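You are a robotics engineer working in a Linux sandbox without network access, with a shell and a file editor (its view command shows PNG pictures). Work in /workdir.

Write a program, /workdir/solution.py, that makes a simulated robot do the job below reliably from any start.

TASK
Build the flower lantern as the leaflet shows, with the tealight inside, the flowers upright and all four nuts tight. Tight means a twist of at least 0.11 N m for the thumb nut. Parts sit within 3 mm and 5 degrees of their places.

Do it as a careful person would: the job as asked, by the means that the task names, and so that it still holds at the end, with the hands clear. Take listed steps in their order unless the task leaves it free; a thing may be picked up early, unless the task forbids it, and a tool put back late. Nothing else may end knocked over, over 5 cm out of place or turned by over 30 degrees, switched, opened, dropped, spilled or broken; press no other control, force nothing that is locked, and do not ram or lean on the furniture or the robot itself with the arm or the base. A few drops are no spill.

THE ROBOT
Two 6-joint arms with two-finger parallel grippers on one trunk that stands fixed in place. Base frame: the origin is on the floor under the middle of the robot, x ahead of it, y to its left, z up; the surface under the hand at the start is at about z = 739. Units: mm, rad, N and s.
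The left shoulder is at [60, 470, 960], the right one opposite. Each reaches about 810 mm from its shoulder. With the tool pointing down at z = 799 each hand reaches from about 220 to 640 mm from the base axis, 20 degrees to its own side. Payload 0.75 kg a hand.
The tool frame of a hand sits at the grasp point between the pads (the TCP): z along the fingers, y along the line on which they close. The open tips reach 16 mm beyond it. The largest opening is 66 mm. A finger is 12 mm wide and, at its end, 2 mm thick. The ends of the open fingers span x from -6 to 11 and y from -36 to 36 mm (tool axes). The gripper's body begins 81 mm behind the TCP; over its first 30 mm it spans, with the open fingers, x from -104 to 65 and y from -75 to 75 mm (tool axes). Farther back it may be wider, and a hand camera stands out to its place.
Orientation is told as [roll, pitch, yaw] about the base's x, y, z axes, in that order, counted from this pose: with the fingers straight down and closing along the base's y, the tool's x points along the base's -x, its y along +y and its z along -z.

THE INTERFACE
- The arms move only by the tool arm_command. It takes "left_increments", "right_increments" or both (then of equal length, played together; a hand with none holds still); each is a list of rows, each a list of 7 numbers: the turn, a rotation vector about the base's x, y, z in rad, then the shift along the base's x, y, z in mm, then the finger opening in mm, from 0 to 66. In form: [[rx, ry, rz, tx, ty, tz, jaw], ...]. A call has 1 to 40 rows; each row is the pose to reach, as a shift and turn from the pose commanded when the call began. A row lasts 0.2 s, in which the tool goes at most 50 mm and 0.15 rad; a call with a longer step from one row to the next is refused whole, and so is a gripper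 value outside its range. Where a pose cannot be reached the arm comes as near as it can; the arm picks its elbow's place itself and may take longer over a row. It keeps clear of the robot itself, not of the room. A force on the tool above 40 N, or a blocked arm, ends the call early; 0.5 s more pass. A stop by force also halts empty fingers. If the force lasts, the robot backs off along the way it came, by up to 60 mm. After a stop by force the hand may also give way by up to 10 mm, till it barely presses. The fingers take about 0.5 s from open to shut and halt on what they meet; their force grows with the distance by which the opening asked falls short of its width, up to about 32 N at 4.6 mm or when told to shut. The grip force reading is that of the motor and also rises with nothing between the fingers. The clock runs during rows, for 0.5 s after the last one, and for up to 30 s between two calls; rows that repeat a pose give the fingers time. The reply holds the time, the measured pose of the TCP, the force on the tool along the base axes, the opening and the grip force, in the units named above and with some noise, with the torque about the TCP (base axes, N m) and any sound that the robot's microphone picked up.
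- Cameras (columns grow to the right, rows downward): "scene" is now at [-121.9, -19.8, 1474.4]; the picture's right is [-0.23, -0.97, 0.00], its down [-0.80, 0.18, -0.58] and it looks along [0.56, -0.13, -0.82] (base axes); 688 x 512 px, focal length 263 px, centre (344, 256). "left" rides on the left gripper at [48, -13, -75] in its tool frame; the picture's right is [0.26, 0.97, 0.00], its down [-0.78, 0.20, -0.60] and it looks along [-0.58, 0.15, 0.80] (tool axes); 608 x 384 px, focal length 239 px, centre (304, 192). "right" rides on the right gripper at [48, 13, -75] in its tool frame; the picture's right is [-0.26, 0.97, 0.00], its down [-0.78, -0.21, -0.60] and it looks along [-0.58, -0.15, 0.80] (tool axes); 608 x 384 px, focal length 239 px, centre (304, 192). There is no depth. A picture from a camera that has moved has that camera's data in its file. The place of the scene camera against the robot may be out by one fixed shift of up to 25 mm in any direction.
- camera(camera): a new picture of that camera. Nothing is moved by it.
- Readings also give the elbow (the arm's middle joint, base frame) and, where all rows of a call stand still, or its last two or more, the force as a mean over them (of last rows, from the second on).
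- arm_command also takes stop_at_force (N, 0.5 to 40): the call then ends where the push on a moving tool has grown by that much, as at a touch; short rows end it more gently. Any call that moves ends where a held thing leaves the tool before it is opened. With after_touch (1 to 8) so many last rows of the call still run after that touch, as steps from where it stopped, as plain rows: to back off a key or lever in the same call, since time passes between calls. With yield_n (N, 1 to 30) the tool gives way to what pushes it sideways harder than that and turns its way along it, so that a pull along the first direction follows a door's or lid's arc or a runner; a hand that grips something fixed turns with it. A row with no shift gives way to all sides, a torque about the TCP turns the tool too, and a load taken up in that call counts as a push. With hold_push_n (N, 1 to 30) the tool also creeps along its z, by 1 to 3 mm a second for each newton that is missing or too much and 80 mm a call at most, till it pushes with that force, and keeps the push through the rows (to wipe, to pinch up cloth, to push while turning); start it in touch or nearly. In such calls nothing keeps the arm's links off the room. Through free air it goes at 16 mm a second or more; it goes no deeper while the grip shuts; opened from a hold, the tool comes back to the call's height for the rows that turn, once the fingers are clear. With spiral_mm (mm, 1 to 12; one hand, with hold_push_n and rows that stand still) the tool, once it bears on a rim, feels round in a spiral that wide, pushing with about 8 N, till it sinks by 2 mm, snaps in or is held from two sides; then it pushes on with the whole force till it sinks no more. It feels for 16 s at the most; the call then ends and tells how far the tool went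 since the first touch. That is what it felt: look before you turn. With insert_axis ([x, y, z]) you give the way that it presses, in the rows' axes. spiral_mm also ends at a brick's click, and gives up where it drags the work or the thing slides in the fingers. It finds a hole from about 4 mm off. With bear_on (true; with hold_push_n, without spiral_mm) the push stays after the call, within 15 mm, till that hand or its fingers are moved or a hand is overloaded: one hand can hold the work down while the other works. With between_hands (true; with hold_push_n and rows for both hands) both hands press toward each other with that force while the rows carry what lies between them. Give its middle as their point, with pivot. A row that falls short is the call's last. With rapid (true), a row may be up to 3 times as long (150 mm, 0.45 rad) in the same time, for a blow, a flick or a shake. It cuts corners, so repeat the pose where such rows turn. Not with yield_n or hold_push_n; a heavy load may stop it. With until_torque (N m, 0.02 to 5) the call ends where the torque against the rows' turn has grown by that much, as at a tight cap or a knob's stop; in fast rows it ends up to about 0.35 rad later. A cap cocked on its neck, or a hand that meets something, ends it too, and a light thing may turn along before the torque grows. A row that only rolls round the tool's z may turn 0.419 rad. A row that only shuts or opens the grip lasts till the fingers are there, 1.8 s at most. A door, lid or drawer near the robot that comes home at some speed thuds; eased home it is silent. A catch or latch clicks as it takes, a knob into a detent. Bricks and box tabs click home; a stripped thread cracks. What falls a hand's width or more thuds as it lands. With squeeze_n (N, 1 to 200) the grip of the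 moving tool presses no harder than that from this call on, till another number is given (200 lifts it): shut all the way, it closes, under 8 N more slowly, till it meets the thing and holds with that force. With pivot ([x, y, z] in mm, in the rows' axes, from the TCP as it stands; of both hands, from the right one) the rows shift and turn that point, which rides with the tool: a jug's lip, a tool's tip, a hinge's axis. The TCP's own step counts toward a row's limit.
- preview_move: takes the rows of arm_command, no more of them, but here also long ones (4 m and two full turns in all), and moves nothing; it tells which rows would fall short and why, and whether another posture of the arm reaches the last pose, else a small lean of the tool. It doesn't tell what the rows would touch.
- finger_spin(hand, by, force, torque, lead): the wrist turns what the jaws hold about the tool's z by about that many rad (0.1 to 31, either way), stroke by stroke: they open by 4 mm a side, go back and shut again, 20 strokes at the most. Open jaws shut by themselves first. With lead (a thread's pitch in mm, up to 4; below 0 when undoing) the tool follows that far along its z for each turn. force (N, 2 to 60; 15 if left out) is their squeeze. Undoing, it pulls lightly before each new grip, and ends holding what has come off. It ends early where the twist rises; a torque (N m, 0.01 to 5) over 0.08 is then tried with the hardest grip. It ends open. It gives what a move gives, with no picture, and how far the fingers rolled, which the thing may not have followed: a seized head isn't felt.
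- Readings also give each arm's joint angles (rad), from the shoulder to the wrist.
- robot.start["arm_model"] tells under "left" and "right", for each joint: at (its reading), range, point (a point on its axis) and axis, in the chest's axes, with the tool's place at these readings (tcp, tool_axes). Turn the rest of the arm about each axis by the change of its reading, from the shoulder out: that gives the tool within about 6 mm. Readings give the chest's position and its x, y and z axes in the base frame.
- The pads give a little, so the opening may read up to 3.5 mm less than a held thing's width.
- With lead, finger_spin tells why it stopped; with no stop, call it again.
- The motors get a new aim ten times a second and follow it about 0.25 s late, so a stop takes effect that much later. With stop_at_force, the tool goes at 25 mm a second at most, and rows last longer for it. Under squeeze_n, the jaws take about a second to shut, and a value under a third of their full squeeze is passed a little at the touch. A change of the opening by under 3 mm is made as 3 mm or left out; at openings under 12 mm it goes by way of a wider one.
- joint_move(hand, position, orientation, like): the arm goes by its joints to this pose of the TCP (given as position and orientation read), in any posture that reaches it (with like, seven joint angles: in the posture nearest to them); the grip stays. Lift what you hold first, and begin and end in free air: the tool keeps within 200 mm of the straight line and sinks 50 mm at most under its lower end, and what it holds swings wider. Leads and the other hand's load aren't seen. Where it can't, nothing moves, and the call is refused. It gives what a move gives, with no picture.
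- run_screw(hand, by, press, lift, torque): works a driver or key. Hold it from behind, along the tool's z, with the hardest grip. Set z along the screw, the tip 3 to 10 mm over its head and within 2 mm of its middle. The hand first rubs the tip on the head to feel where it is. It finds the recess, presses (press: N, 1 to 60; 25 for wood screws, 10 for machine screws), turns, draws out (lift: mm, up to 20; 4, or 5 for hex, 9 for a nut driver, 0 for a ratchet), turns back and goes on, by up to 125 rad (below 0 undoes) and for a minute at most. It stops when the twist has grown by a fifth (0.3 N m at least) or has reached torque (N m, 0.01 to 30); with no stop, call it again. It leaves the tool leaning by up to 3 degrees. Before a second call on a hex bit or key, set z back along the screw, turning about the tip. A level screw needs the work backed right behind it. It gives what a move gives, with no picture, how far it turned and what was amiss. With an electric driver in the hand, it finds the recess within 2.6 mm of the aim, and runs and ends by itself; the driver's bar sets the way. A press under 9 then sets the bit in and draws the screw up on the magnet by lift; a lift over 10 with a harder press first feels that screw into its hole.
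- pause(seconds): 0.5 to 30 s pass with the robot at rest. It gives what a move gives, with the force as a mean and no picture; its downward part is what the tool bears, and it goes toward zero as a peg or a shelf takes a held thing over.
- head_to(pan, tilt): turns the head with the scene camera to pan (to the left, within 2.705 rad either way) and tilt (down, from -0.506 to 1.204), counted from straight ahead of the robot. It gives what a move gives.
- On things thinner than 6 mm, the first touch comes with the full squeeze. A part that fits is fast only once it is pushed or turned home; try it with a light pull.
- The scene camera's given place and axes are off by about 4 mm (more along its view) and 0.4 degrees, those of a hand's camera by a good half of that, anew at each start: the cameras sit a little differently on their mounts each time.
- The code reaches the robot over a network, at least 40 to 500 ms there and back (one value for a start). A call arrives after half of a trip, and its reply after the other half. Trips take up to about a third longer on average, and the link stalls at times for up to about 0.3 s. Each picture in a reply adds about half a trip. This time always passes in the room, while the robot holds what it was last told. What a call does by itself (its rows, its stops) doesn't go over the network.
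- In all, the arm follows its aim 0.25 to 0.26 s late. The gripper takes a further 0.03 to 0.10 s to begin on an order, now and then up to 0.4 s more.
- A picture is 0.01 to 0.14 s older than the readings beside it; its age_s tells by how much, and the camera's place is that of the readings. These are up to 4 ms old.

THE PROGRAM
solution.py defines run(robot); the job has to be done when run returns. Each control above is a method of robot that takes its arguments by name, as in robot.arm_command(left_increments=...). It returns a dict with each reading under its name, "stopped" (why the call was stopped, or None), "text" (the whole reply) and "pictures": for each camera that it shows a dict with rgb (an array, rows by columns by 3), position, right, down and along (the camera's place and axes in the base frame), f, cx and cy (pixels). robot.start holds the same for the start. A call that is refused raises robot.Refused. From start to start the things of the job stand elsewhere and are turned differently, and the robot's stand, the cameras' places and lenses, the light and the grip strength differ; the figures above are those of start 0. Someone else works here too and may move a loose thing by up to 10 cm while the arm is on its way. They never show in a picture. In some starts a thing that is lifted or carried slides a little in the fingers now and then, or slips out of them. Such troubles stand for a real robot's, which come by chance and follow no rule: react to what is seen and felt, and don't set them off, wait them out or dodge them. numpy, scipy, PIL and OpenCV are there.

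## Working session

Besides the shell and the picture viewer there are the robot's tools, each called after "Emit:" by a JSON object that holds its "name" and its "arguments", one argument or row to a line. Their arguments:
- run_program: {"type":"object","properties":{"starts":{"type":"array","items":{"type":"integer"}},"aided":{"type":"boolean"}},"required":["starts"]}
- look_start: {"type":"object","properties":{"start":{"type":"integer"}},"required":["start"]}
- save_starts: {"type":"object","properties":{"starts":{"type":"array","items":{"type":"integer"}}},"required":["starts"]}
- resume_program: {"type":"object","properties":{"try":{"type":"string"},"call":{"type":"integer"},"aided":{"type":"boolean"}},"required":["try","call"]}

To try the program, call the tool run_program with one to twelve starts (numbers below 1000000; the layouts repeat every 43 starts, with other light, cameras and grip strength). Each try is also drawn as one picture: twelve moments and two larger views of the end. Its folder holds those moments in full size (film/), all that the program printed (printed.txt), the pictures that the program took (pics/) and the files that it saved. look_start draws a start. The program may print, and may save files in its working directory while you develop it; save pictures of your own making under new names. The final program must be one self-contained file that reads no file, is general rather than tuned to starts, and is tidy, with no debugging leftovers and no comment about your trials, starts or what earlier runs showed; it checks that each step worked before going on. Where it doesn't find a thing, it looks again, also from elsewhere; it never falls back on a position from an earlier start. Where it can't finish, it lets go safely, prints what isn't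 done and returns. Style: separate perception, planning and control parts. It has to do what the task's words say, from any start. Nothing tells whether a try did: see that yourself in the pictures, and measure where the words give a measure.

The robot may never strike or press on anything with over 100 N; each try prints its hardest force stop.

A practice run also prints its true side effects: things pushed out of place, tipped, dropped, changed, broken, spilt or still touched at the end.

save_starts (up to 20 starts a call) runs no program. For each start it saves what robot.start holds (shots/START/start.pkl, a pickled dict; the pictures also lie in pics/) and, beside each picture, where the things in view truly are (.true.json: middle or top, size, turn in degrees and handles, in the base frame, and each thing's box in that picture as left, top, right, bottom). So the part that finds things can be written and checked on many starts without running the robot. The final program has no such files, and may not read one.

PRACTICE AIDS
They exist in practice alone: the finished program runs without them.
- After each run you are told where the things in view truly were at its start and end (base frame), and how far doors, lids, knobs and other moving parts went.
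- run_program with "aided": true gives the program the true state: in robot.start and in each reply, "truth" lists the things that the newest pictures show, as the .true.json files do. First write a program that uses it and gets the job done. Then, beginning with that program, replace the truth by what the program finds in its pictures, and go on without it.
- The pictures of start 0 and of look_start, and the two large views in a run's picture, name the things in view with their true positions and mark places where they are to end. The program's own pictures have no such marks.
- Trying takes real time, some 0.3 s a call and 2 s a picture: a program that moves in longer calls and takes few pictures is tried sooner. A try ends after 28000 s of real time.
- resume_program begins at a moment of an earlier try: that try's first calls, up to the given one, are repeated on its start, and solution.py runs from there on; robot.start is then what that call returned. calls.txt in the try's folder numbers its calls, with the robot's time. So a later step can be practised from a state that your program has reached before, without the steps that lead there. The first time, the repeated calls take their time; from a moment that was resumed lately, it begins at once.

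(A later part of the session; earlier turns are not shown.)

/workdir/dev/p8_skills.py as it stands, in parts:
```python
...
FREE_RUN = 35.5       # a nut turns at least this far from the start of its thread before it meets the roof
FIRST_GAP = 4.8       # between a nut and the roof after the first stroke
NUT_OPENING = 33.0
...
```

```bash
cd /workdir; export OMP_NUM_THREADS=1 OPENBLAS_NUM_THREADS=1; python3 - <<'E'
from dev.sub import sub
sub('p8_skills.py',"FIRST_GAP = 4.8 ","FIRST_GAP = 5.1 ")
E
cat dev/smoke.py; cat dev/plansim.py; cat dev/p9_task.py
```

```text
# offline smoke test of the skills with an ideal kinematic robot and perfect fits
import sys; ARGS=sys.argv[1:]; sys.argv=['x']; __name__='m'
src=open('/workdir/dev/plansim.py').read()
exec(src[:src.index('class FakeArm')]); exec(src[src.index('def layout'):src.index('MAPS=')].replace('Builder(None)','Builder(ROBOT)'))
VERB='-v' in ARGS
debug=lambda *a:None
class Refused(Exception): pass
class Robot:
    Refused=Refused
    def __init__(s):
        s.start=pickle.load(open('/workdir/shots/0/start.pkl','rb')); s.rep=dict(s.start); s.t=0; s.n=0
        s.K={k:Kinematics((60,470*SIDES[k],960),np.eye(4)) for k in SIDES}
        s.order={k:pose(s.rep[k+'_position'],tool_axes(*s.rep[k+'_orientation'])) for k in SIDES}; s.q={k:s.K[k].solve(s.order[k]) for k in SIDES}; s.turn=0
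    def go(s,k,T):
        c=s.K[k].solve(T); assert c is not None,'unreachable command'
        w=s.K[k].weight_arms(s.q[k]); half=Arm.FRICTION+Arm.LOAD_FRICTION*abs(w); mid=c+Arm.SAG*w
        assert abs(c-s.q[k]).max()<1.0 or s.n<3,(c,s.q[k])
        q=np.clip(s.q[k],mid-half,mid+half); s.turn+=max(0,q[5]-s.q[k][5])*(B.hands[k].arm.jaw==0 and getattr(B.hands[k],'part',0) in (None,) ); s.q[k]=q; P=s.K[k].forward(q)
        s.rep[k+'_position']=P[:3,3].tolist(); s.rep[k+'_orientation']=Rotation.from_matrix(P[:3,:3]@POINTING_DOWN).as_euler('xyz').tolist()
        s.rep[k+'_torque']=[0,0,min(0.25,max(0,(s.turn-32)*2))]; s.rep['stopped']=None
    def joint_move(s,hand,position,orientation,like): s.order[hand]=pose(position,tool_axes(*orientation)); s.go(hand,s.order[hand]); return dict(s.rep)
    def arm_command(s,until_torque=None,squeeze_n=None,**kw):
        (name,rows),=kw.items(); k=name.split('_')[0]; assert 1<=len(rows)<=40; o=last=s.order[k]; s.n+=1; s.t+=0.2*len(rows)+0.75
        for r in rows:
            T=moved(o,np.r_[r[3:6],r[:3]]); d=difference(T,last); roll=np.linalg.norm(d[:3])<0.3 and np.linalg.norm(np.cross(d[3:],last[:3,2]))<1e-6
            assert np.linalg.norm(d[:3])<=50 and np.linalg.norm(d[3:])<=(0.419 if roll else 0.15),d
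            last=T; s.go(k,T)
        s.order[k]=last; s.rep[k+'_grip_width']=rows[-1][6] or 17.0
        if rows[-1][6]>33.5: s.turn=0
        return dict(s.rep)
    def camera(s,camera):
        s.t+=0.4; p=dict(s.start['pictures'][camera]); K=B.hands[camera].arm.kinematics; C=K.forward(s.q[camera])@K.mount
        p.update(position=C[:3,3],right=C[:3,0],down=C[:3,1],along=C[:3,2]); return dict(pictures={camera:p})
fit_shape=lambda shape,guess,spread,*a,**k: Fit(guess,0.95,500)
Hand.holds=lambda s,w: True; 
def signs_of_reversal(v,T):
    p=[h.part for h in B.hands.values() if h.part][0]
    if abs(unit(apply(inverse(T),v.eye)-NUT.middle)[2])<0.5: return 0.0
    return 1.0 if getattr(p,'wrong',False) else -1.0
_take,_put=Hand.take,Hand.put
def take(s,part,grip):
    t0=np.degrees(tilt_of(part.pose)); _take(s,part,grip)
    if s.grip is not grip: part.wrong=False
    if part.shape is NUT and '-n' in ARGS: print('  take',s.side,'tilt %.0f'%t0,'grip %.0f -> %.0f'%(np.degrees(grip.tilt),np.degrees(s.grip.tilt)),'lean %.0f'%np.degrees(np.arccos(-s.arm.tool[2,2])),part.pose[:2,3].round())
def put(s,places):
    p=s.part; _lg=s.let_go
    def lg(): s.carry(); s.info='released at %.0f lean %.0f'%(np.degrees(tilt_of(p.pose)),np.degrees(np.arccos(-s.arm.tool[2,2]))); _lg()
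    s.let_go=lg; _put(s,places); del s.let_go
    if p.shape is NUT and '-n' in ARGS: print('  put',s.info,'-> %.0f'%np.degrees(tilt_of(p.pose)),p.pose[:3,3].round())
Hand.take,Hand.put=take,put
for n in [int(a) for a in ARGS if a.isdigit()]:
    ROBOT=Robot(); B=layout(n); B.look_round=lambda: None; t=time.time()
    for p in B.bench.loose(NUT): p.wrong=any(q['name']=='thumb nut' and q['tilt']>80 and np.linalg.norm(p.middle-q['centre'])<3 for q in truth(n))
    log_trouble=lambda: __import__('traceback').print_exc()
    B.work((Trouble,)); B.finish((Trouble,)); print(n,B.undone(),'calls',ROBOT.n,'sim %.0f'%ROBOT.t,'%.0fs'%(time.time()-t),flush=True)
# offline: planning on true layouts with teleporting hands
exec(open('/workdir/dev/lib.py').read())
from tab import truth
NAMES={'lantern base':BASE,'battery tealight':TEALIGHT,'lantern roof':ROOF,'grooved post':POST,'flower pane':PANE,'thumb nut':NUT}
VERB='-v' in sys.argv
def log(*a):
    if VERB: print('   ',*a)
rng=np.random.default_rng(0)
class FakeArm:
    def __init__(s,r,side): s.side=side; s.kinematics=Kinematics((60,470*SIDES[side],960),np.eye(4))
Arm=FakeArm
class Hand:
    def __init__(s,arm,planner): s.side=arm.side; s.planner=planner; s.bench=planner.bench; s.part=None
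    def park(s): pass
    def inspect(s,*a): pass
    def take(s,part,grip):
        t=s.planner.taking(s.side,part,grip,s.planner.obstacles(part))[1]; assert t is not None
        s.part,s.grip,s.held=part,grip,grip.held; s.tilt=np.degrees(np.arccos(-t[2,2]))
    def placing(s,places): return places[0]
    def put(s,places):
        tool=s.planner.putting(s.side,s.part.shape,places,s.held,s.grip.width,s.planner.obstacles(s.part))[1]; s.part.pose=tool@s.held
        s.part.pose=shifted(at_rest(s.part,places[0][2,3]),np.r_[rng.normal(size=2)*1.5,0]); ACT.append(s.side[0]+':'+s.part.shape.name[:3]+'(%.0f,%.0f)'%(s.tilt,np.degrees(s.grip.tilt))); s.part=None
    def build(s,seat):
        p=s.part; p.seat=seat; p.pose=s.bench.seat_pose(p.shape,seat); p.tight=True; s.part=None
        ACT.append(p.shape.name[0].upper() if p.shape is not PANE else 'F')
        s.bench.move_base(moved(s.bench.base.pose,rng.normal(size=6)*np.array([1,1,0,0,0,0.01])*(3 if p.shape is NUT else 1)))
    def drag(s,grip,route):
        T=T0=s.bench.base.pose
        for st in np.diff(route,axis=0): T=trailing(T,grip,st)
        s.bench.move_base(moved(T,rng.normal(size=6)*[2,2,0,0,0,0.03])); ACT.append('%s:DRAG(%d,%d,%d)'%(s.side[0],*s.bench.base.pose[:2,3],np.degrees(wrap(yaw_of(T)-yaw_of(T0)))))
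def layout(n):
    T=truth(n); B=Builder(None); bench=B.bench
    b=[t for t in T if 'board' in t['name']]
    c=b[0]['centre'] if b else [min(t['centre'][0] for t in T if 'post' in t['name'])-25,max(t['centre'][1] for t in T if 'post' in t['name'])-275]
    bench.board=standing(c[0],c[1],750.4)
    for t in T:
        sh=NAMES.get(t['name'])
        if sh is None: continue
        R=rot_z(np.radians(t['yaw'])); tl=np.radians(t['tilt'])
        if not sh.turns and 0.1<tl<3: R=rot(tl*np.cross(UP,bench.outward(np.array(t['centre'])))) if tl<1.4 else rot_z(np.pi*('-f' in sys.argv))@R@rot_x(tl)
        if not sh.turns and tl>=3: R=rot_x(np.pi)
        P=pose(t['centre']-R@sh.middle,R)
        if sh.turns: P[2,3]=750.4
        if sh is BASE: bench.base.pose=P
        else: bench.parts.append(Part(sh,P))
        if sh is PANE: bench.racks.append(Part(RACK,P))
    if bench.missing(NUT): bench.parts.append(Part(NUT,standing(c[0]-100,c[1]-120,750.4) if n!=3 else standing(504,-323,750.4)))
    return B
MAPS=[]
def drawmap(b,text):
    im=np.full((300,480,3),255,np.uint8); f=lambda p:np.int32(np.c_[240-(p[:,1]-b.board[1,3])*0.6,150-(p[:,0]-b.board[0,3])*0.6])
    cv2.polylines(im,[f(apply(b.board,np.array([[150,320,0],[-150,320,0],[-150,-320,0],[150,-320,0]])))],True,(0,0,0))
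    for p in b.parts+b.racks: cv2.fillConvexPoly(im,cv2.convexHull(f(p.skin)),{BASE:(0,80,160),ROOF:(0,160,0),NUT:(0,200,255),PANE:(255,0,255),TEALIGHT:(200,200,0)}.get(p.shape,(90,90,90)))
    for s in (1,-1): cv2.circle(im,tuple(map(int,f(np.array([[60,470*s,0]]))[0])),int(585*.6),(255,0,0))
    cv2.putText(im,text,(4,16),0,0.6,(0,0,255),2); return im
if __name__=='__main__':
  for n in [int(a) for a in sys.argv[1:] if a.isdigit()] or range(43):
    B=layout(n); ACT=[]; t=time.time(); err=''; p0=B.bench.base.pose[:2,3].copy()
    try:
        for k in range(45):
            if not B.undone(): break
            B.step()
    except Trouble as e:
        err='!!!! '+str(e); P=B.planner
        for p in B.bench.loose():
            if p.shape.name in str(e):
                o=P.obstacles(p); ok=lambda o:[(s[0],round(np.degrees(g.tilt))) for s in SIDES for g in GRIPS[p.shape] if P.taking(s,p,g,o)[0]<np.inf]
                rough=[(s[0],round(np.degrees(g.tilt))) for s in SIDES for g in GRIPS[p.shape] if P.rough_costs(s,p.pose@symmetries(p.shape)@g.tool,[LIFT*UP],STAND_OFF).min()<np.inf]
                err+='\n      %s takes %d alone %d rough %s'%(txt(p.pose),len(ok(o)),len(ok(o[:1]+1000)),rough[:1]+rough[-1:])
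        if '-m' in sys.argv: MAPS.append(drawmap(B.bench,str(n)))
    print(n,'(%d,%d) (%d,%d)'%(*B.bench.board[:2,3],*p0),' '.join(ACT).replace('P P P P','PPPP').replace('F F F F','FFFF'),err,'UNDONE' if B.undone() else '','%.0fs'%(time.time()-t),flush=True)
  if MAPS: mont(MAPS,'/tmp/map%s.png'%sys.argv[-1],4)


# ======================================================================================
# The job
# ======================================================================================

MOST_STEPS, MOST_TROUBLES, MOST_TROUBLES_IN_A_ROW, MOST_DRAGS_IN_A_ROW = 90, 12, 4, 5


class Builder:
    """Does, step by step, what the state of the bench calls for."""

    def __init__(self, robot):
        arms = {side: Arm(robot, side) for side in SIDES}
        self.bench = Bench()
        self.planner = Planner(self.bench, {side: arm.kinematics for side, arm in arms.items()})
        self.hands = {side: Hand(arm, self.planner) for side, arm in arms.items()}
        self.surveys = self.drags = 0  # the drags since a part was last built in
        self.early_views = []  # kept until the arms are calibrated
        self.calibrated = self.started = False

    def hand(self, side):
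        """The hand of that side, with the other one out of its way."""
        for hand in self.hands.values():
            if hand.side != side:
                hand.park()
        return self.hands[side]

    def calibrate(self, views):
        """Finds the cameras' colour casts, the arms' errors and the board, by which the frame is levelled."""
        for side, hand in self.hands.items():
            own = [view for view in views if view.side == side]
            hand.arm.balance = white_balance(own)
            for view in own:
                view.balance = hand.arm.balance
        calibrate(views, [view.free for view in views])
        board = find_board(views)
        self.bench.board = levelled(board)
        for hand in self.hands.values():
            hand.arm.kinematics.stand = self.bench.board @ inverse(board)
        for view in views:
            view.locate()
        self.calibrated = True

    def look_round(self):
        """Surveys the bench with both hands, and again from elsewhere while a part is missing."""
        for hand in self.hands.values():
            hand.withdraw()
        views = []
        for _ in range(2):
            views += [view for side in SIDES for view in self.hand(side).survey(self.surveys)]
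            self.surveys += 1
            if not self.calibrated:
                self.early_views += views
                self.calibrate(self.early_views)
                self.early_views = []
            take_stock(views, self.bench, [hand.part for hand in self.hands.values() if hand.part], not self.started)
            if not any(self.bench.missing(shape) for shape in SEATS):
                break

    def shift(self, sites, parts, users=None):
        """Shifts one of the parts, or else a neighbour that keeps the hands from it; tells whether it could."""
        plans = [sites.shifting(part, users) for part in parts]
        if all(plan[0] == np.inf for plan in plans):
            plans += [sites.shifting(other, keep_clear=[part]) for part in parts for other in self.planner.hindering(part)]
        cost, part, side, grip, place = min(plans, key=lambda plan: plan[0])
        if cost == np.inf:
            return False
        log("SHIFT", part.shape.name, txt(part.pose), "->", txt(place), side, "%.0f" % np.degrees(grip.tilt), "%.1f" % cost)
        hand = self.hand(side)
        hand.take(part, grip)
        if hand.placing([place]) is not None:
            hand.put([place])
        return True

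    def set_down(self, hand):
        """Stands what a hand holds on a free place, a pane in a rack."""
        part, bench = hand.part, self.bench
        if part.shape is PANE:
            places = [rack.pose for rack in bench.racks
                      if all(np.linalg.norm(pane.middle - rack.middle) > 50 for pane in bench.loose(PANE))]
        else:
            holds = [(0, hand.side, held, hand.grip.width) for held in hand.ways_held()]
            places = [self.planner.setting_down(part, holds, [(hand.side, grip) for grip in BUILDING_GRIPS[part.shape][::2]])[2]]
        if places and places[0] is not None:
            return self.hand(hand.side).put(places)
        if part.shape is not PANE:
            self.hand(hand.side).lay_down()
        raise Trouble(f"no place was found to stand the {part.shape.name} on")

    def go_on_with(self, hand):
        """Builds in, or else sets down, what a hand holds after some trouble."""
        shape = hand.part.shape
        if shape is self.bench.due() and hand.grip in BUILDING_GRIPS[shape] and (shape is PANE or not hand.part.retried):
            hand.part.retried = True
            for seat in self.bench.open_seats(shape):
                if hand.seating(seat) is not None:
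                    return self.hand(hand.side).build(seat)
        self.set_down(hand)

    def retighten(self, nut):
        """Goes on with a nut that is on its rod; tells whether a hand reaches it."""
        grip, obstacles = BUILDING_GRIPS[NUT][0], self.planner.obstacles(nut)
        cost, side = min((self.planner.building(side, NUT, nut.seat, grip.held, grip.width, obstacles)[0], side) for side in SIDES)
        if cost == np.inf:
            return False
        self.drags = 0
        self.hand(side).return_to(nut)
        self.hands[side].screw_down(nut)
        return True

    def move_lantern(self, sites):
        """Clears the lantern's route of one part or, if it is clear, drags the lantern."""
        blockers = sites.blockers()
        if blockers:
            sizes = sorted({part.shape.radius for part in blockers}, reverse=True)
            if not any(self.shift(sites, [part for part in blockers if part.shape.radius == size]) for size in sizes):
                raise Trouble(f"the {blockers[0].shape.name} can't be cleared out of the lantern's way")
            return
        if self.drags >= MOST_DRAGS_IN_A_ROW:
            raise Trouble(f"no place for the lantern lets the hands build in the {self.bench.due().name}")
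        self.drags += 1
        side, grip, route = self.planner.dragging(sites.shifts[sites.next_route])
        log("DRAG", txt(self.bench.base.pose), route[-1], len(route), "of", len(sites.next_route), side, grip.point, "%.0f" % np.degrees(grip.tilt))
        self.hand(side).drag(grip, route)

    def step(self):
        bench, planner, shape = self.bench, self.planner, self.bench.due()
        for hand in self.hands.values():
            if hand.part is not None:
                return self.go_on_with(hand)
        if shape is None or any(self.retighten(nut) for nut in bench.slack_nuts()):
            return
        if bench.open_seats(shape) and not bench.loose(shape):
            raise Trouble(f"no {shape.name} was found")
        self.started = True
        sites = Sites(planner)
        if sites.hopeless():
            raise Trouble(f"the {shape.name}'s seat is out of the hands' reach")
        if bench.fallen() and self.shift(sites, bench.fallen()):
            return
        if len(sites.next_route) > 1:
            return self.move_lantern(sites)
        options = planner.building_options(shape)
        for seat, ways in options.items():
            plan = planner.direct(bench.loose(shape), ways)
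            if plan is not None:
                part, side, grip = plan
                log("BUILD", shape.name, txt(part.pose), "seat", seat, side, "%.0f" % np.degrees(grip.tilt))
                if shape is ROOF:
                    self.hand(side).inspect(shape, seat, grip)
                self.hand(side).take(part, grip)
                self.drags = 0
                return self.hands[side].build(seat) if self.hands[side].grip is grip else None
        users = [way[1:] for way in next(iter(options.values()), [])[:6]]
        if users and shape is not PANE and self.shift(sites, bench.loose(shape), users):
            return
        sites = Sites(planner, stay=False)
        if len(sites.next_route) == 1:
            raise Trouble(f"no way was found to build in the {shape.name}")
        self.move_lantern(sites)

    def undone(self):
        left = [f"{len(self.bench.open_seats(shape))} x {shape.name} not built in" for shape in SEATS if self.bench.open_seats(shape)]
        return left + ["a nut not tight" for _ in self.bench.slack_nuts()]

    def work(self, setbacks):
        """Builds until all is done or there has been too much trouble, that is, one of the setbacks."""
        troubles, in_a_row, unsure = 0, 0, True
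        for hand in self.hands.values():
            hand.arm.take_charge()
        for _ in range(MOST_STEPS):
            if not self.undone() or troubles >= MOST_TROUBLES or in_a_row >= MOST_TROUBLES_IN_A_ROW:
                break
            try:
                if unsure:
                    self.look_round()
                self.step()
                in_a_row, unsure = 0, False
            except setbacks as trouble:
                print(f"Trouble: {trouble}.")
                log_trouble()
                troubles, in_a_row, unsure = troubles + 1, in_a_row + 1, True

    def finish(self, setbacks):
        """Sets down whatever is still held and takes the hands away."""
        for hand, way in itertools.product(self.hands.values(), (self.set_down, Hand.lay_down)):
            try:
                hand.withdraw()
                if hand.part is not None:
                    way(hand)
                    hand.park()
            except setbacks as trouble:
                print(f"Trouble: {trouble}.")


def run(robot):
    builder, setbacks = Builder(robot), (Trouble, robot.Refused)
    builder.work(setbacks)
    builder.finish(setbacks)
    print("Not done: " + ", ".join(builder.undone()) + "." if builder.undone() else "The lantern is built.")
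```

```bash
cd /workdir; sed -n 270,290p dev/p8_skills.py; cat dev/p7_arm.py; cat dev/p5_world.py
```

```text
        self.grip = min(GRIPS[POST], key=lambda grip: abs(grip.tilt - handle.tilt))
        self.part.seat, self.held = None, self.grip.held @ pose(UP * (POCKET_FLOOR + self.grip.point[2] - handle.point[2]))

    def withdraw(self):
        """Gets clear after some trouble, with the part only if that is still held."""
        arm = self.arm
        arm.relax()
        if self.part is not None and not self.holds(self.grip.width):
            self.part = None
        if self.part is None and arm.jaw == 0:
            arm.set_jaw(arm.opening + 1 + RELEASE)
        arm.line(self.aloft(arm.tool), 60)
        self.park()

    # ---- building

    def aim(self, height):
        """The tool's pose with the held part at a height over its seat."""
        base = self.bench.base.pose
        return pose(apply(base, self.goal[:3, 3] + UP * height), rot_z(yaw_of(base)) @ self.goal[:3, :3]) @ inverse(self.held)



# ======================================================================================
# Control: one arm
# ======================================================================================

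class Arm:
    """Moves a tool to true poses, making up for the sag and the friction of the arm's joints."""

    # A joint rests at its command plus its sag, give or take its friction; both grow with the weight's lever.
    SAG = np.array([0, 15.5, 7.4, 45, 22, 0]) / 1000
    FRICTION = np.array([2.6, 6.2, 6.1, 1.4, 2.9, 3.7]) / 1000
    LOAD_FRICTION = np.array([0, 8.6, 0.8, 3, 3.8, 0]) / 1000

    def __init__(self, robot, side):
        self.robot, self.side = robot, side
        mount = inverse(self.read_pose(robot.start)) @ camera_pose(robot.start["pictures"][side])
        self.kinematics = Kinematics((60, 470 * SIDES[side], 960), mount)
        self.bias = np.zeros(6)    # what the commands need besides, learnt on the way
        self.balance = np.ones(3)  # the camera's white balance
        self.jaw = FULL_OPENING
        self.read(robot.start)
        self.order = self.read_pose(robot.start)  # the commanded pose

    def read_pose(self, reply):
        return pose(reply[self.side + "_position"], tool_axes(*reply[self.side + "_orientation"]))

    def read(self, reply):
        self.joints = self.kinematics.solve(self.read_pose(reply))
        self.angles = list(reply[self.side + "_joint angles"])
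        self.opening = reply[self.side + "_grip_width"]
        self.force = np.array(reply[self.side + "_ft_force"])
        self.twist = -self.read_pose(reply)[:3, 2] @ reply[self.side + "_torque"]

    @property
    def tool(self):
        return self.kinematics.true_tool(self.joints)

    @property
    def command(self):
        return self.kinematics.solve(self.order)

    def look(self):
        view = View(self.robot.camera(camera=self.side)["pictures"][self.side], self.side, self.kinematics, self.opening)
        view.balance = self.balance
        return view

    def band(self, q):
        """The middle and the half width of the commands under which the joints rest at q."""
        levers = self.kinematics.weight_arms(q + self.kinematics.errors[:6])
        return q - self.SAG * levers + self.bias, self.FRICTION + self.LOAD_FRICTION * abs(levers)

    def strain(self):
        """Where each command stands in its band: beyond -1 and 1 the joint pushes against something."""
        middle, half = self.band(self.joints)
        return (self.command - middle) / half

    def take_charge(self):
        """Commands the arm to stay where it is, so that the commanded pose is known exactly."""
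        self.order = self.kinematics.forward(self.band(self.joints)[0])
        position, orientation = self.order[:3, 3], Rotation.from_matrix(self.order[:3, :3] @ POINTING_DOWN).as_euler("xyz")
        try:
            self.read(self.robot.joint_move(hand=self.side, position=position.tolist(), orientation=orientation.tolist(), like=self.angles))
        except self.robot.Refused as refusal:
            print(f"The {self.side} arm keeps its command: {refusal}")

    def postures(self, poses):
        postures = [self.kinematics.reading_for(T) for T in poses]
        if any(q is None for q in postures):
            raise Trouble(f"a pose is out of the {self.side} arm's reach")
        return postures

    def commands(self, postures, speed):
        """Commanded joint angles, row by row, that lead the joints through the postures."""
        stations, strain = [self.taut(postures[0] - self.joints)], self.strain().clip(-1, 1)
        for before, q in zip([self.joints, *postures], postures):
            strain = np.where(abs(q - before) > 4e-4, np.sign(q - before), strain)
            middle, half = self.band(q)
            stations.append(middle + strain * half)
        fine = np.vstack([stations[0], *(np.linspace(a, b, 2 + int(abs(b - a).max() / 0.05))[1:]
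                                         for a, b in zip(stations, stations[1:]))])
        tools = [self.kinematics.forward(q) for q in fine]
        steps = np.array([difference(b, a) for a, b in zip(tools, tools[1:])])
        cost = np.maximum(np.linalg.norm(steps[:, :3], axis=1) / (0.2 * speed), np.linalg.norm(steps[:, 3:], axis=1) / 0.135)
        reached = np.r_[0, np.cumsum(cost + 1e-9)]
        marks = np.linspace(0, reached[-1], int(reached[-1]) + 2)
        if len(marks) > 2:
            marks = np.insert(marks, -1, 0.25 * marks[-2] + 0.75 * marks[-1])
        rows = np.array([np.interp(marks[1:], reached, column) for column in fine.T]).T
        return np.vstack([self.ramp(stations[0]), rows]) if abs(stations[0] - self.command).max() > 0.003 else rows

    def taut(self, step):
        """The command at which no joint has moved yet, but all are about to make their step."""
        middle, half = self.band(self.joints)
        slack = (abs(step) > 4e-4) & (np.sign(step) * self.strain() < 0.8)
        return np.where(slack, middle + 0.8 * np.sign(step) * half, self.command)

    def ramp(self, command):
        """Commanded joint angles, row by row, that lead straight to a command."""
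        return np.linspace(self.command, command, 2 + int(abs(command - self.command).max() / 0.04))[1:]

    def play(self, poses, **options):
        """Commands the poses, one a row, in one call; tells why it was stopped, if it was."""
        steps = [difference(T, self.order) for T in poses]
        for before, step in zip(steps, steps[1:]):
            if before[3:] @ step[3:] < -1:  # past half a turn
                step[3:] -= 2 * np.pi * unit(step[3:])
        rows = [[*map(float, step[3:]), *map(float, step[:3]), float(self.jaw)] for step in steps]
        reply = self.robot.arm_command(**{self.side + "_increments": rows}, **options)
        self.read(reply)
        self.order = poses[-1]
        stopped = "out of reach" if "out of reach" in reply["text"] else reply["stopped"]
        if stopped:
            self.take_charge()
        return stopped

    def send(self, commands, bearing=False):
        """Plays commanded joint angles; bearing tells that the tool may press on something at their end."""
        before, passed = self.joints, np.vstack([self.command, commands])
        for first in range(0, len(commands), 38):
            stopped = self.play([self.kinematics.forward(q) for q in commands[first:first + 38]])
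            if stopped:
                raise Trouble(f"the {self.side} arm was stopped: {stopped}")
        if not bearing:
            went, last, strain = self.joints - before, passed[-1] - passed[max(len(passed) - 3, 0)], self.strain()
            expected = np.where((abs(went) > 0.004) & (went * last > 0), np.sign(went), strain.clip(-1, 1))
            self.bias += 0.3 * ((strain - expected) * self.band(self.joints)[1]).clip(-0.01, 0.01)

    def relax(self):
        """Takes back what the commands lie beyond the thing that the tool bears on."""
        middle, half = self.band(self.joints)
        self.play([self.kinematics.forward(q) for q in self.ramp(middle + 0.5 * half * self.strain().clip(-1, 1))])

    def roll(self, angle, pace=0.4, sink=0.0, **options):
        """Turns the wrist alone, by pace a row, while the command sinks by sink."""
        shares = np.linspace(0, 1, 2 + int(abs(angle) / pace))[1:]
        return self.play([raised(self.order @ pose(axes=rot_z(share * angle)), -share * sink) for share in shares], **options)

    def set_jaw(self, opening, **options):
        self.jaw = float(np.clip(opening, 0, FULL_OPENING))
        self.roll(0, **options)

    def follow(self, poses, speed=200, bearing=False):
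        self.send(self.commands(self.postures(poses), speed), bearing)

    def line(self, T, speed=100, bearing=False):
        self.follow(between(self.tool, T), speed, bearing)

    def miss(self, T, point):
        """By what shift of the point (given in the tool's frame) and what turn the tool misses T."""
        return difference(T @ pose(point), self.tool @ pose(point))

    def settle(self, T, point=(0, 0, 0), across=0.5, along=1.5, angle=0.012, tries=4, bearing=False, under=0.0):
        """Nudges the joints until the point lies within across (level) and along (in height) of its place,
        or of one up to under below that."""
        allowed = np.array([across, across, along, angle, angle, angle])
        for k in range(tries):
            miss = self.miss(T, point)
            miss[2] -= np.clip(miss[2], 0, under)
            if np.hypot(*miss[:2]) < across and (abs(miss) < allowed).all() or (miss[2] < -1 and self.force[2] > 9):
                break
            self.nudge(miss * (1 if k < 2 else 0.6), point, allowed, bearing)

    def nudge(self, miss, point, allowed, bearing):
        """One small step, preferring joints that need not turn back."""
        q = self.joints + self.kinematics.deviation(self.joints)
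        slopes = self.kinematics.jacobian(q, apply(self.kinematics.forward(q), point)) / allowed[:, None]
        half, strain, best = self.band(self.joints)[1], self.strain().clip(-1, 1), (np.inf, None)
        for used in np.array(list(itertools.product((True, False), repeat=6))[:-1]):
            step, part = np.zeros(6), slopes[:, used]
            step[used] = np.linalg.solve(part.T @ part + np.eye(used.sum()) / 0.1 ** 2, part.T @ (miss / allowed))
            scatter = (0.2 * half.clip(max=0.006) + 0.12 * half * abs(np.sign(step) - strain)) * used * np.linalg.norm(slopes, axis=0)
            best = min(best, (((slopes @ step - miss / allowed) ** 2).sum() + scatter @ scatter, step), key=lambda pair: pair[0])
        step = best[1]
        change = step + half * np.where(step != 0, np.sign(step) - strain, 0)
        self.send(self.ramp(self.command + change), bearing)


# ======================================================================================
# What is known of the bench
# ======================================================================================

TABLE = 739.0
RACK = Shape("rack", "tan", 4.0, 2).block((52, 18, 13)).finish()
POST_TOP = POCKET_FLOOR + POST_HEIGHT

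# Where the parts belong, in the base's frame, in the leaflet's order.
SEATS = {
    TEALIGHT: [pose(UP * BASE_TOP)],
    POST: [pose(place + UP * POCKET_FLOOR) for place in ROD_PLACES],
    PANE: [standing(0, 0, BASE_TOP, k * np.pi / 2) @ pose((0, 40, 0)) for k in range(4)],
    ROOF: [pose(UP * POST_TOP)],
    NUT: [pose(place + UP * (POST_TOP + ROOF_PLATE)) for place in ROD_PLACES],
}
# How far above its seat a part first meets what guides it there.
ENTRY = {TEALIGHT: RING_TOP - BASE_TOP, POST: ROD_TOP - POCKET_FLOOR, PANE: POST_TOP - BASE_TOP,
         ROOF: ROD_TOP - POST_TOP, NUT: ROD_TOP - POST_TOP - ROOF_PLATE}


def steps_from(shape):
    return list(SEATS)[list(SEATS).index(shape):]


class Part:
    """A thing at its pose; seat is its number among SEATS once it is built in."""

    def __init__(self, shape, T):
        self.shape, self.pose, self.seat = shape, T, None
        self.tight = self.retried = False

    @property
    def middle(self):
        return apply(self.pose, self.shape.middle)

    @property
    def skin(self):
        return apply(self.pose, self.shape.skin)


class Bench:
    """The board, the parts and the panes' racks."""

    def __init__(self):
        self.board = pose((450, 0, TABLE + BOARD_SIZE[2]))  # the middle of its top, until it is found
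        self.base = Part(BASE, self.board)
        self.parts, self.racks = [self.base], []

    @property
    def level(self):
        return self.board[2, 3]

    def loose(self, shape=None):
        return [part for part in self.parts if shape in (None, part.shape) and part.seat is None]

    def fallen(self):
        """The nuts that lie loose on the roof."""
        return [nut for nut in self.loose(NUT) if nut.pose[2, 3] > self.level + POST_TOP]

    def built(self, shape=None):
        return [part for part in self.parts if shape in (None, part.shape) and part.seat is not None]

    def lantern(self):
        return [self.base, *self.built()]

    def open_seats(self, shape):
        return [k for k in range(len(SEATS[shape])) if k not in [part.seat for part in self.built(shape)]]

    def slack_nuts(self):
        return [nut for nut in self.built(NUT) if not nut.tight]

    def unfinished(self, shape):
        """The seats of a shape that are open, or whose nut isn't tight."""
        return self.open_seats(shape) + [nut.seat for nut in self.slack_nuts() if shape is NUT]

    def missing(self, shape):
        return len(SEATS[shape]) - sum(part.shape is shape for part in self.parts)

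    def due(self):
        """The shape that is to be built in next, or None."""
        return next((shape for shape in SEATS if self.unfinished(shape)), None)

    def riders(self):
        """The parts that are built in, with their poses in the base's frame."""
        return [Part(part.shape, inverse(self.base.pose) @ part.pose) for part in self.built()]

    def seat_pose(self, shape, seat):
        return self.base.pose @ SEATS[shape][seat]

    def others(self, *parts):
        return [part for part in self.parts + self.racks if part not in parts]

    def move_base(self, T):
        change, self.base.pose = T @ inverse(self.base.pose), T
        for part in self.built():
            part.pose = change @ part.pose

    def beyond_edge(self, points):
        """How far points lie outside the board's outline."""
        return (abs(apply(inverse(self.board), points)[..., :2]) - BOARD_SIZE[:2] / 2).max(-1)

    def outward(self, point):
        """The direction in which the board's nearest edge faces."""
        local = apply(inverse(self.board), point)[:2]
        axis = np.argmax(abs(local) - BOARD_SIZE[:2] / 2)
        return self.board[:3, axis] * np.sign(local[axis])

    def height_over_ground(self, points):
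        """The distance of points from the board or the table."""
        over = points[..., 2] - self.level
        return np.minimum(np.maximum(over, self.beyond_edge(points)), over + BOARD_SIZE[2])

    def bears(self, part):
        """Whether a loose part rests on the board or the table, or on the roof between the rods."""
        local = apply(inverse(self.base.pose), part.skin) - UP * (POST_TOP + ROOF_PLATE)
        on_roof = abs(local[:, 2].min()) < 5 and 6 < np.linalg.norm((ROD_PLACES - local.mean(0))[:, :2], axis=1).min() < 50
        return abs(self.height_over_ground(part.skin).min()) < 6 or on_roof and bool(self.built(ROOF))

    def ceiling(self):
        """The height above which all is clear."""
        return max([self.level + ROD_TOP] + [part.pose[2, 3] + part.shape.height for part in self.built()]) + 18
```

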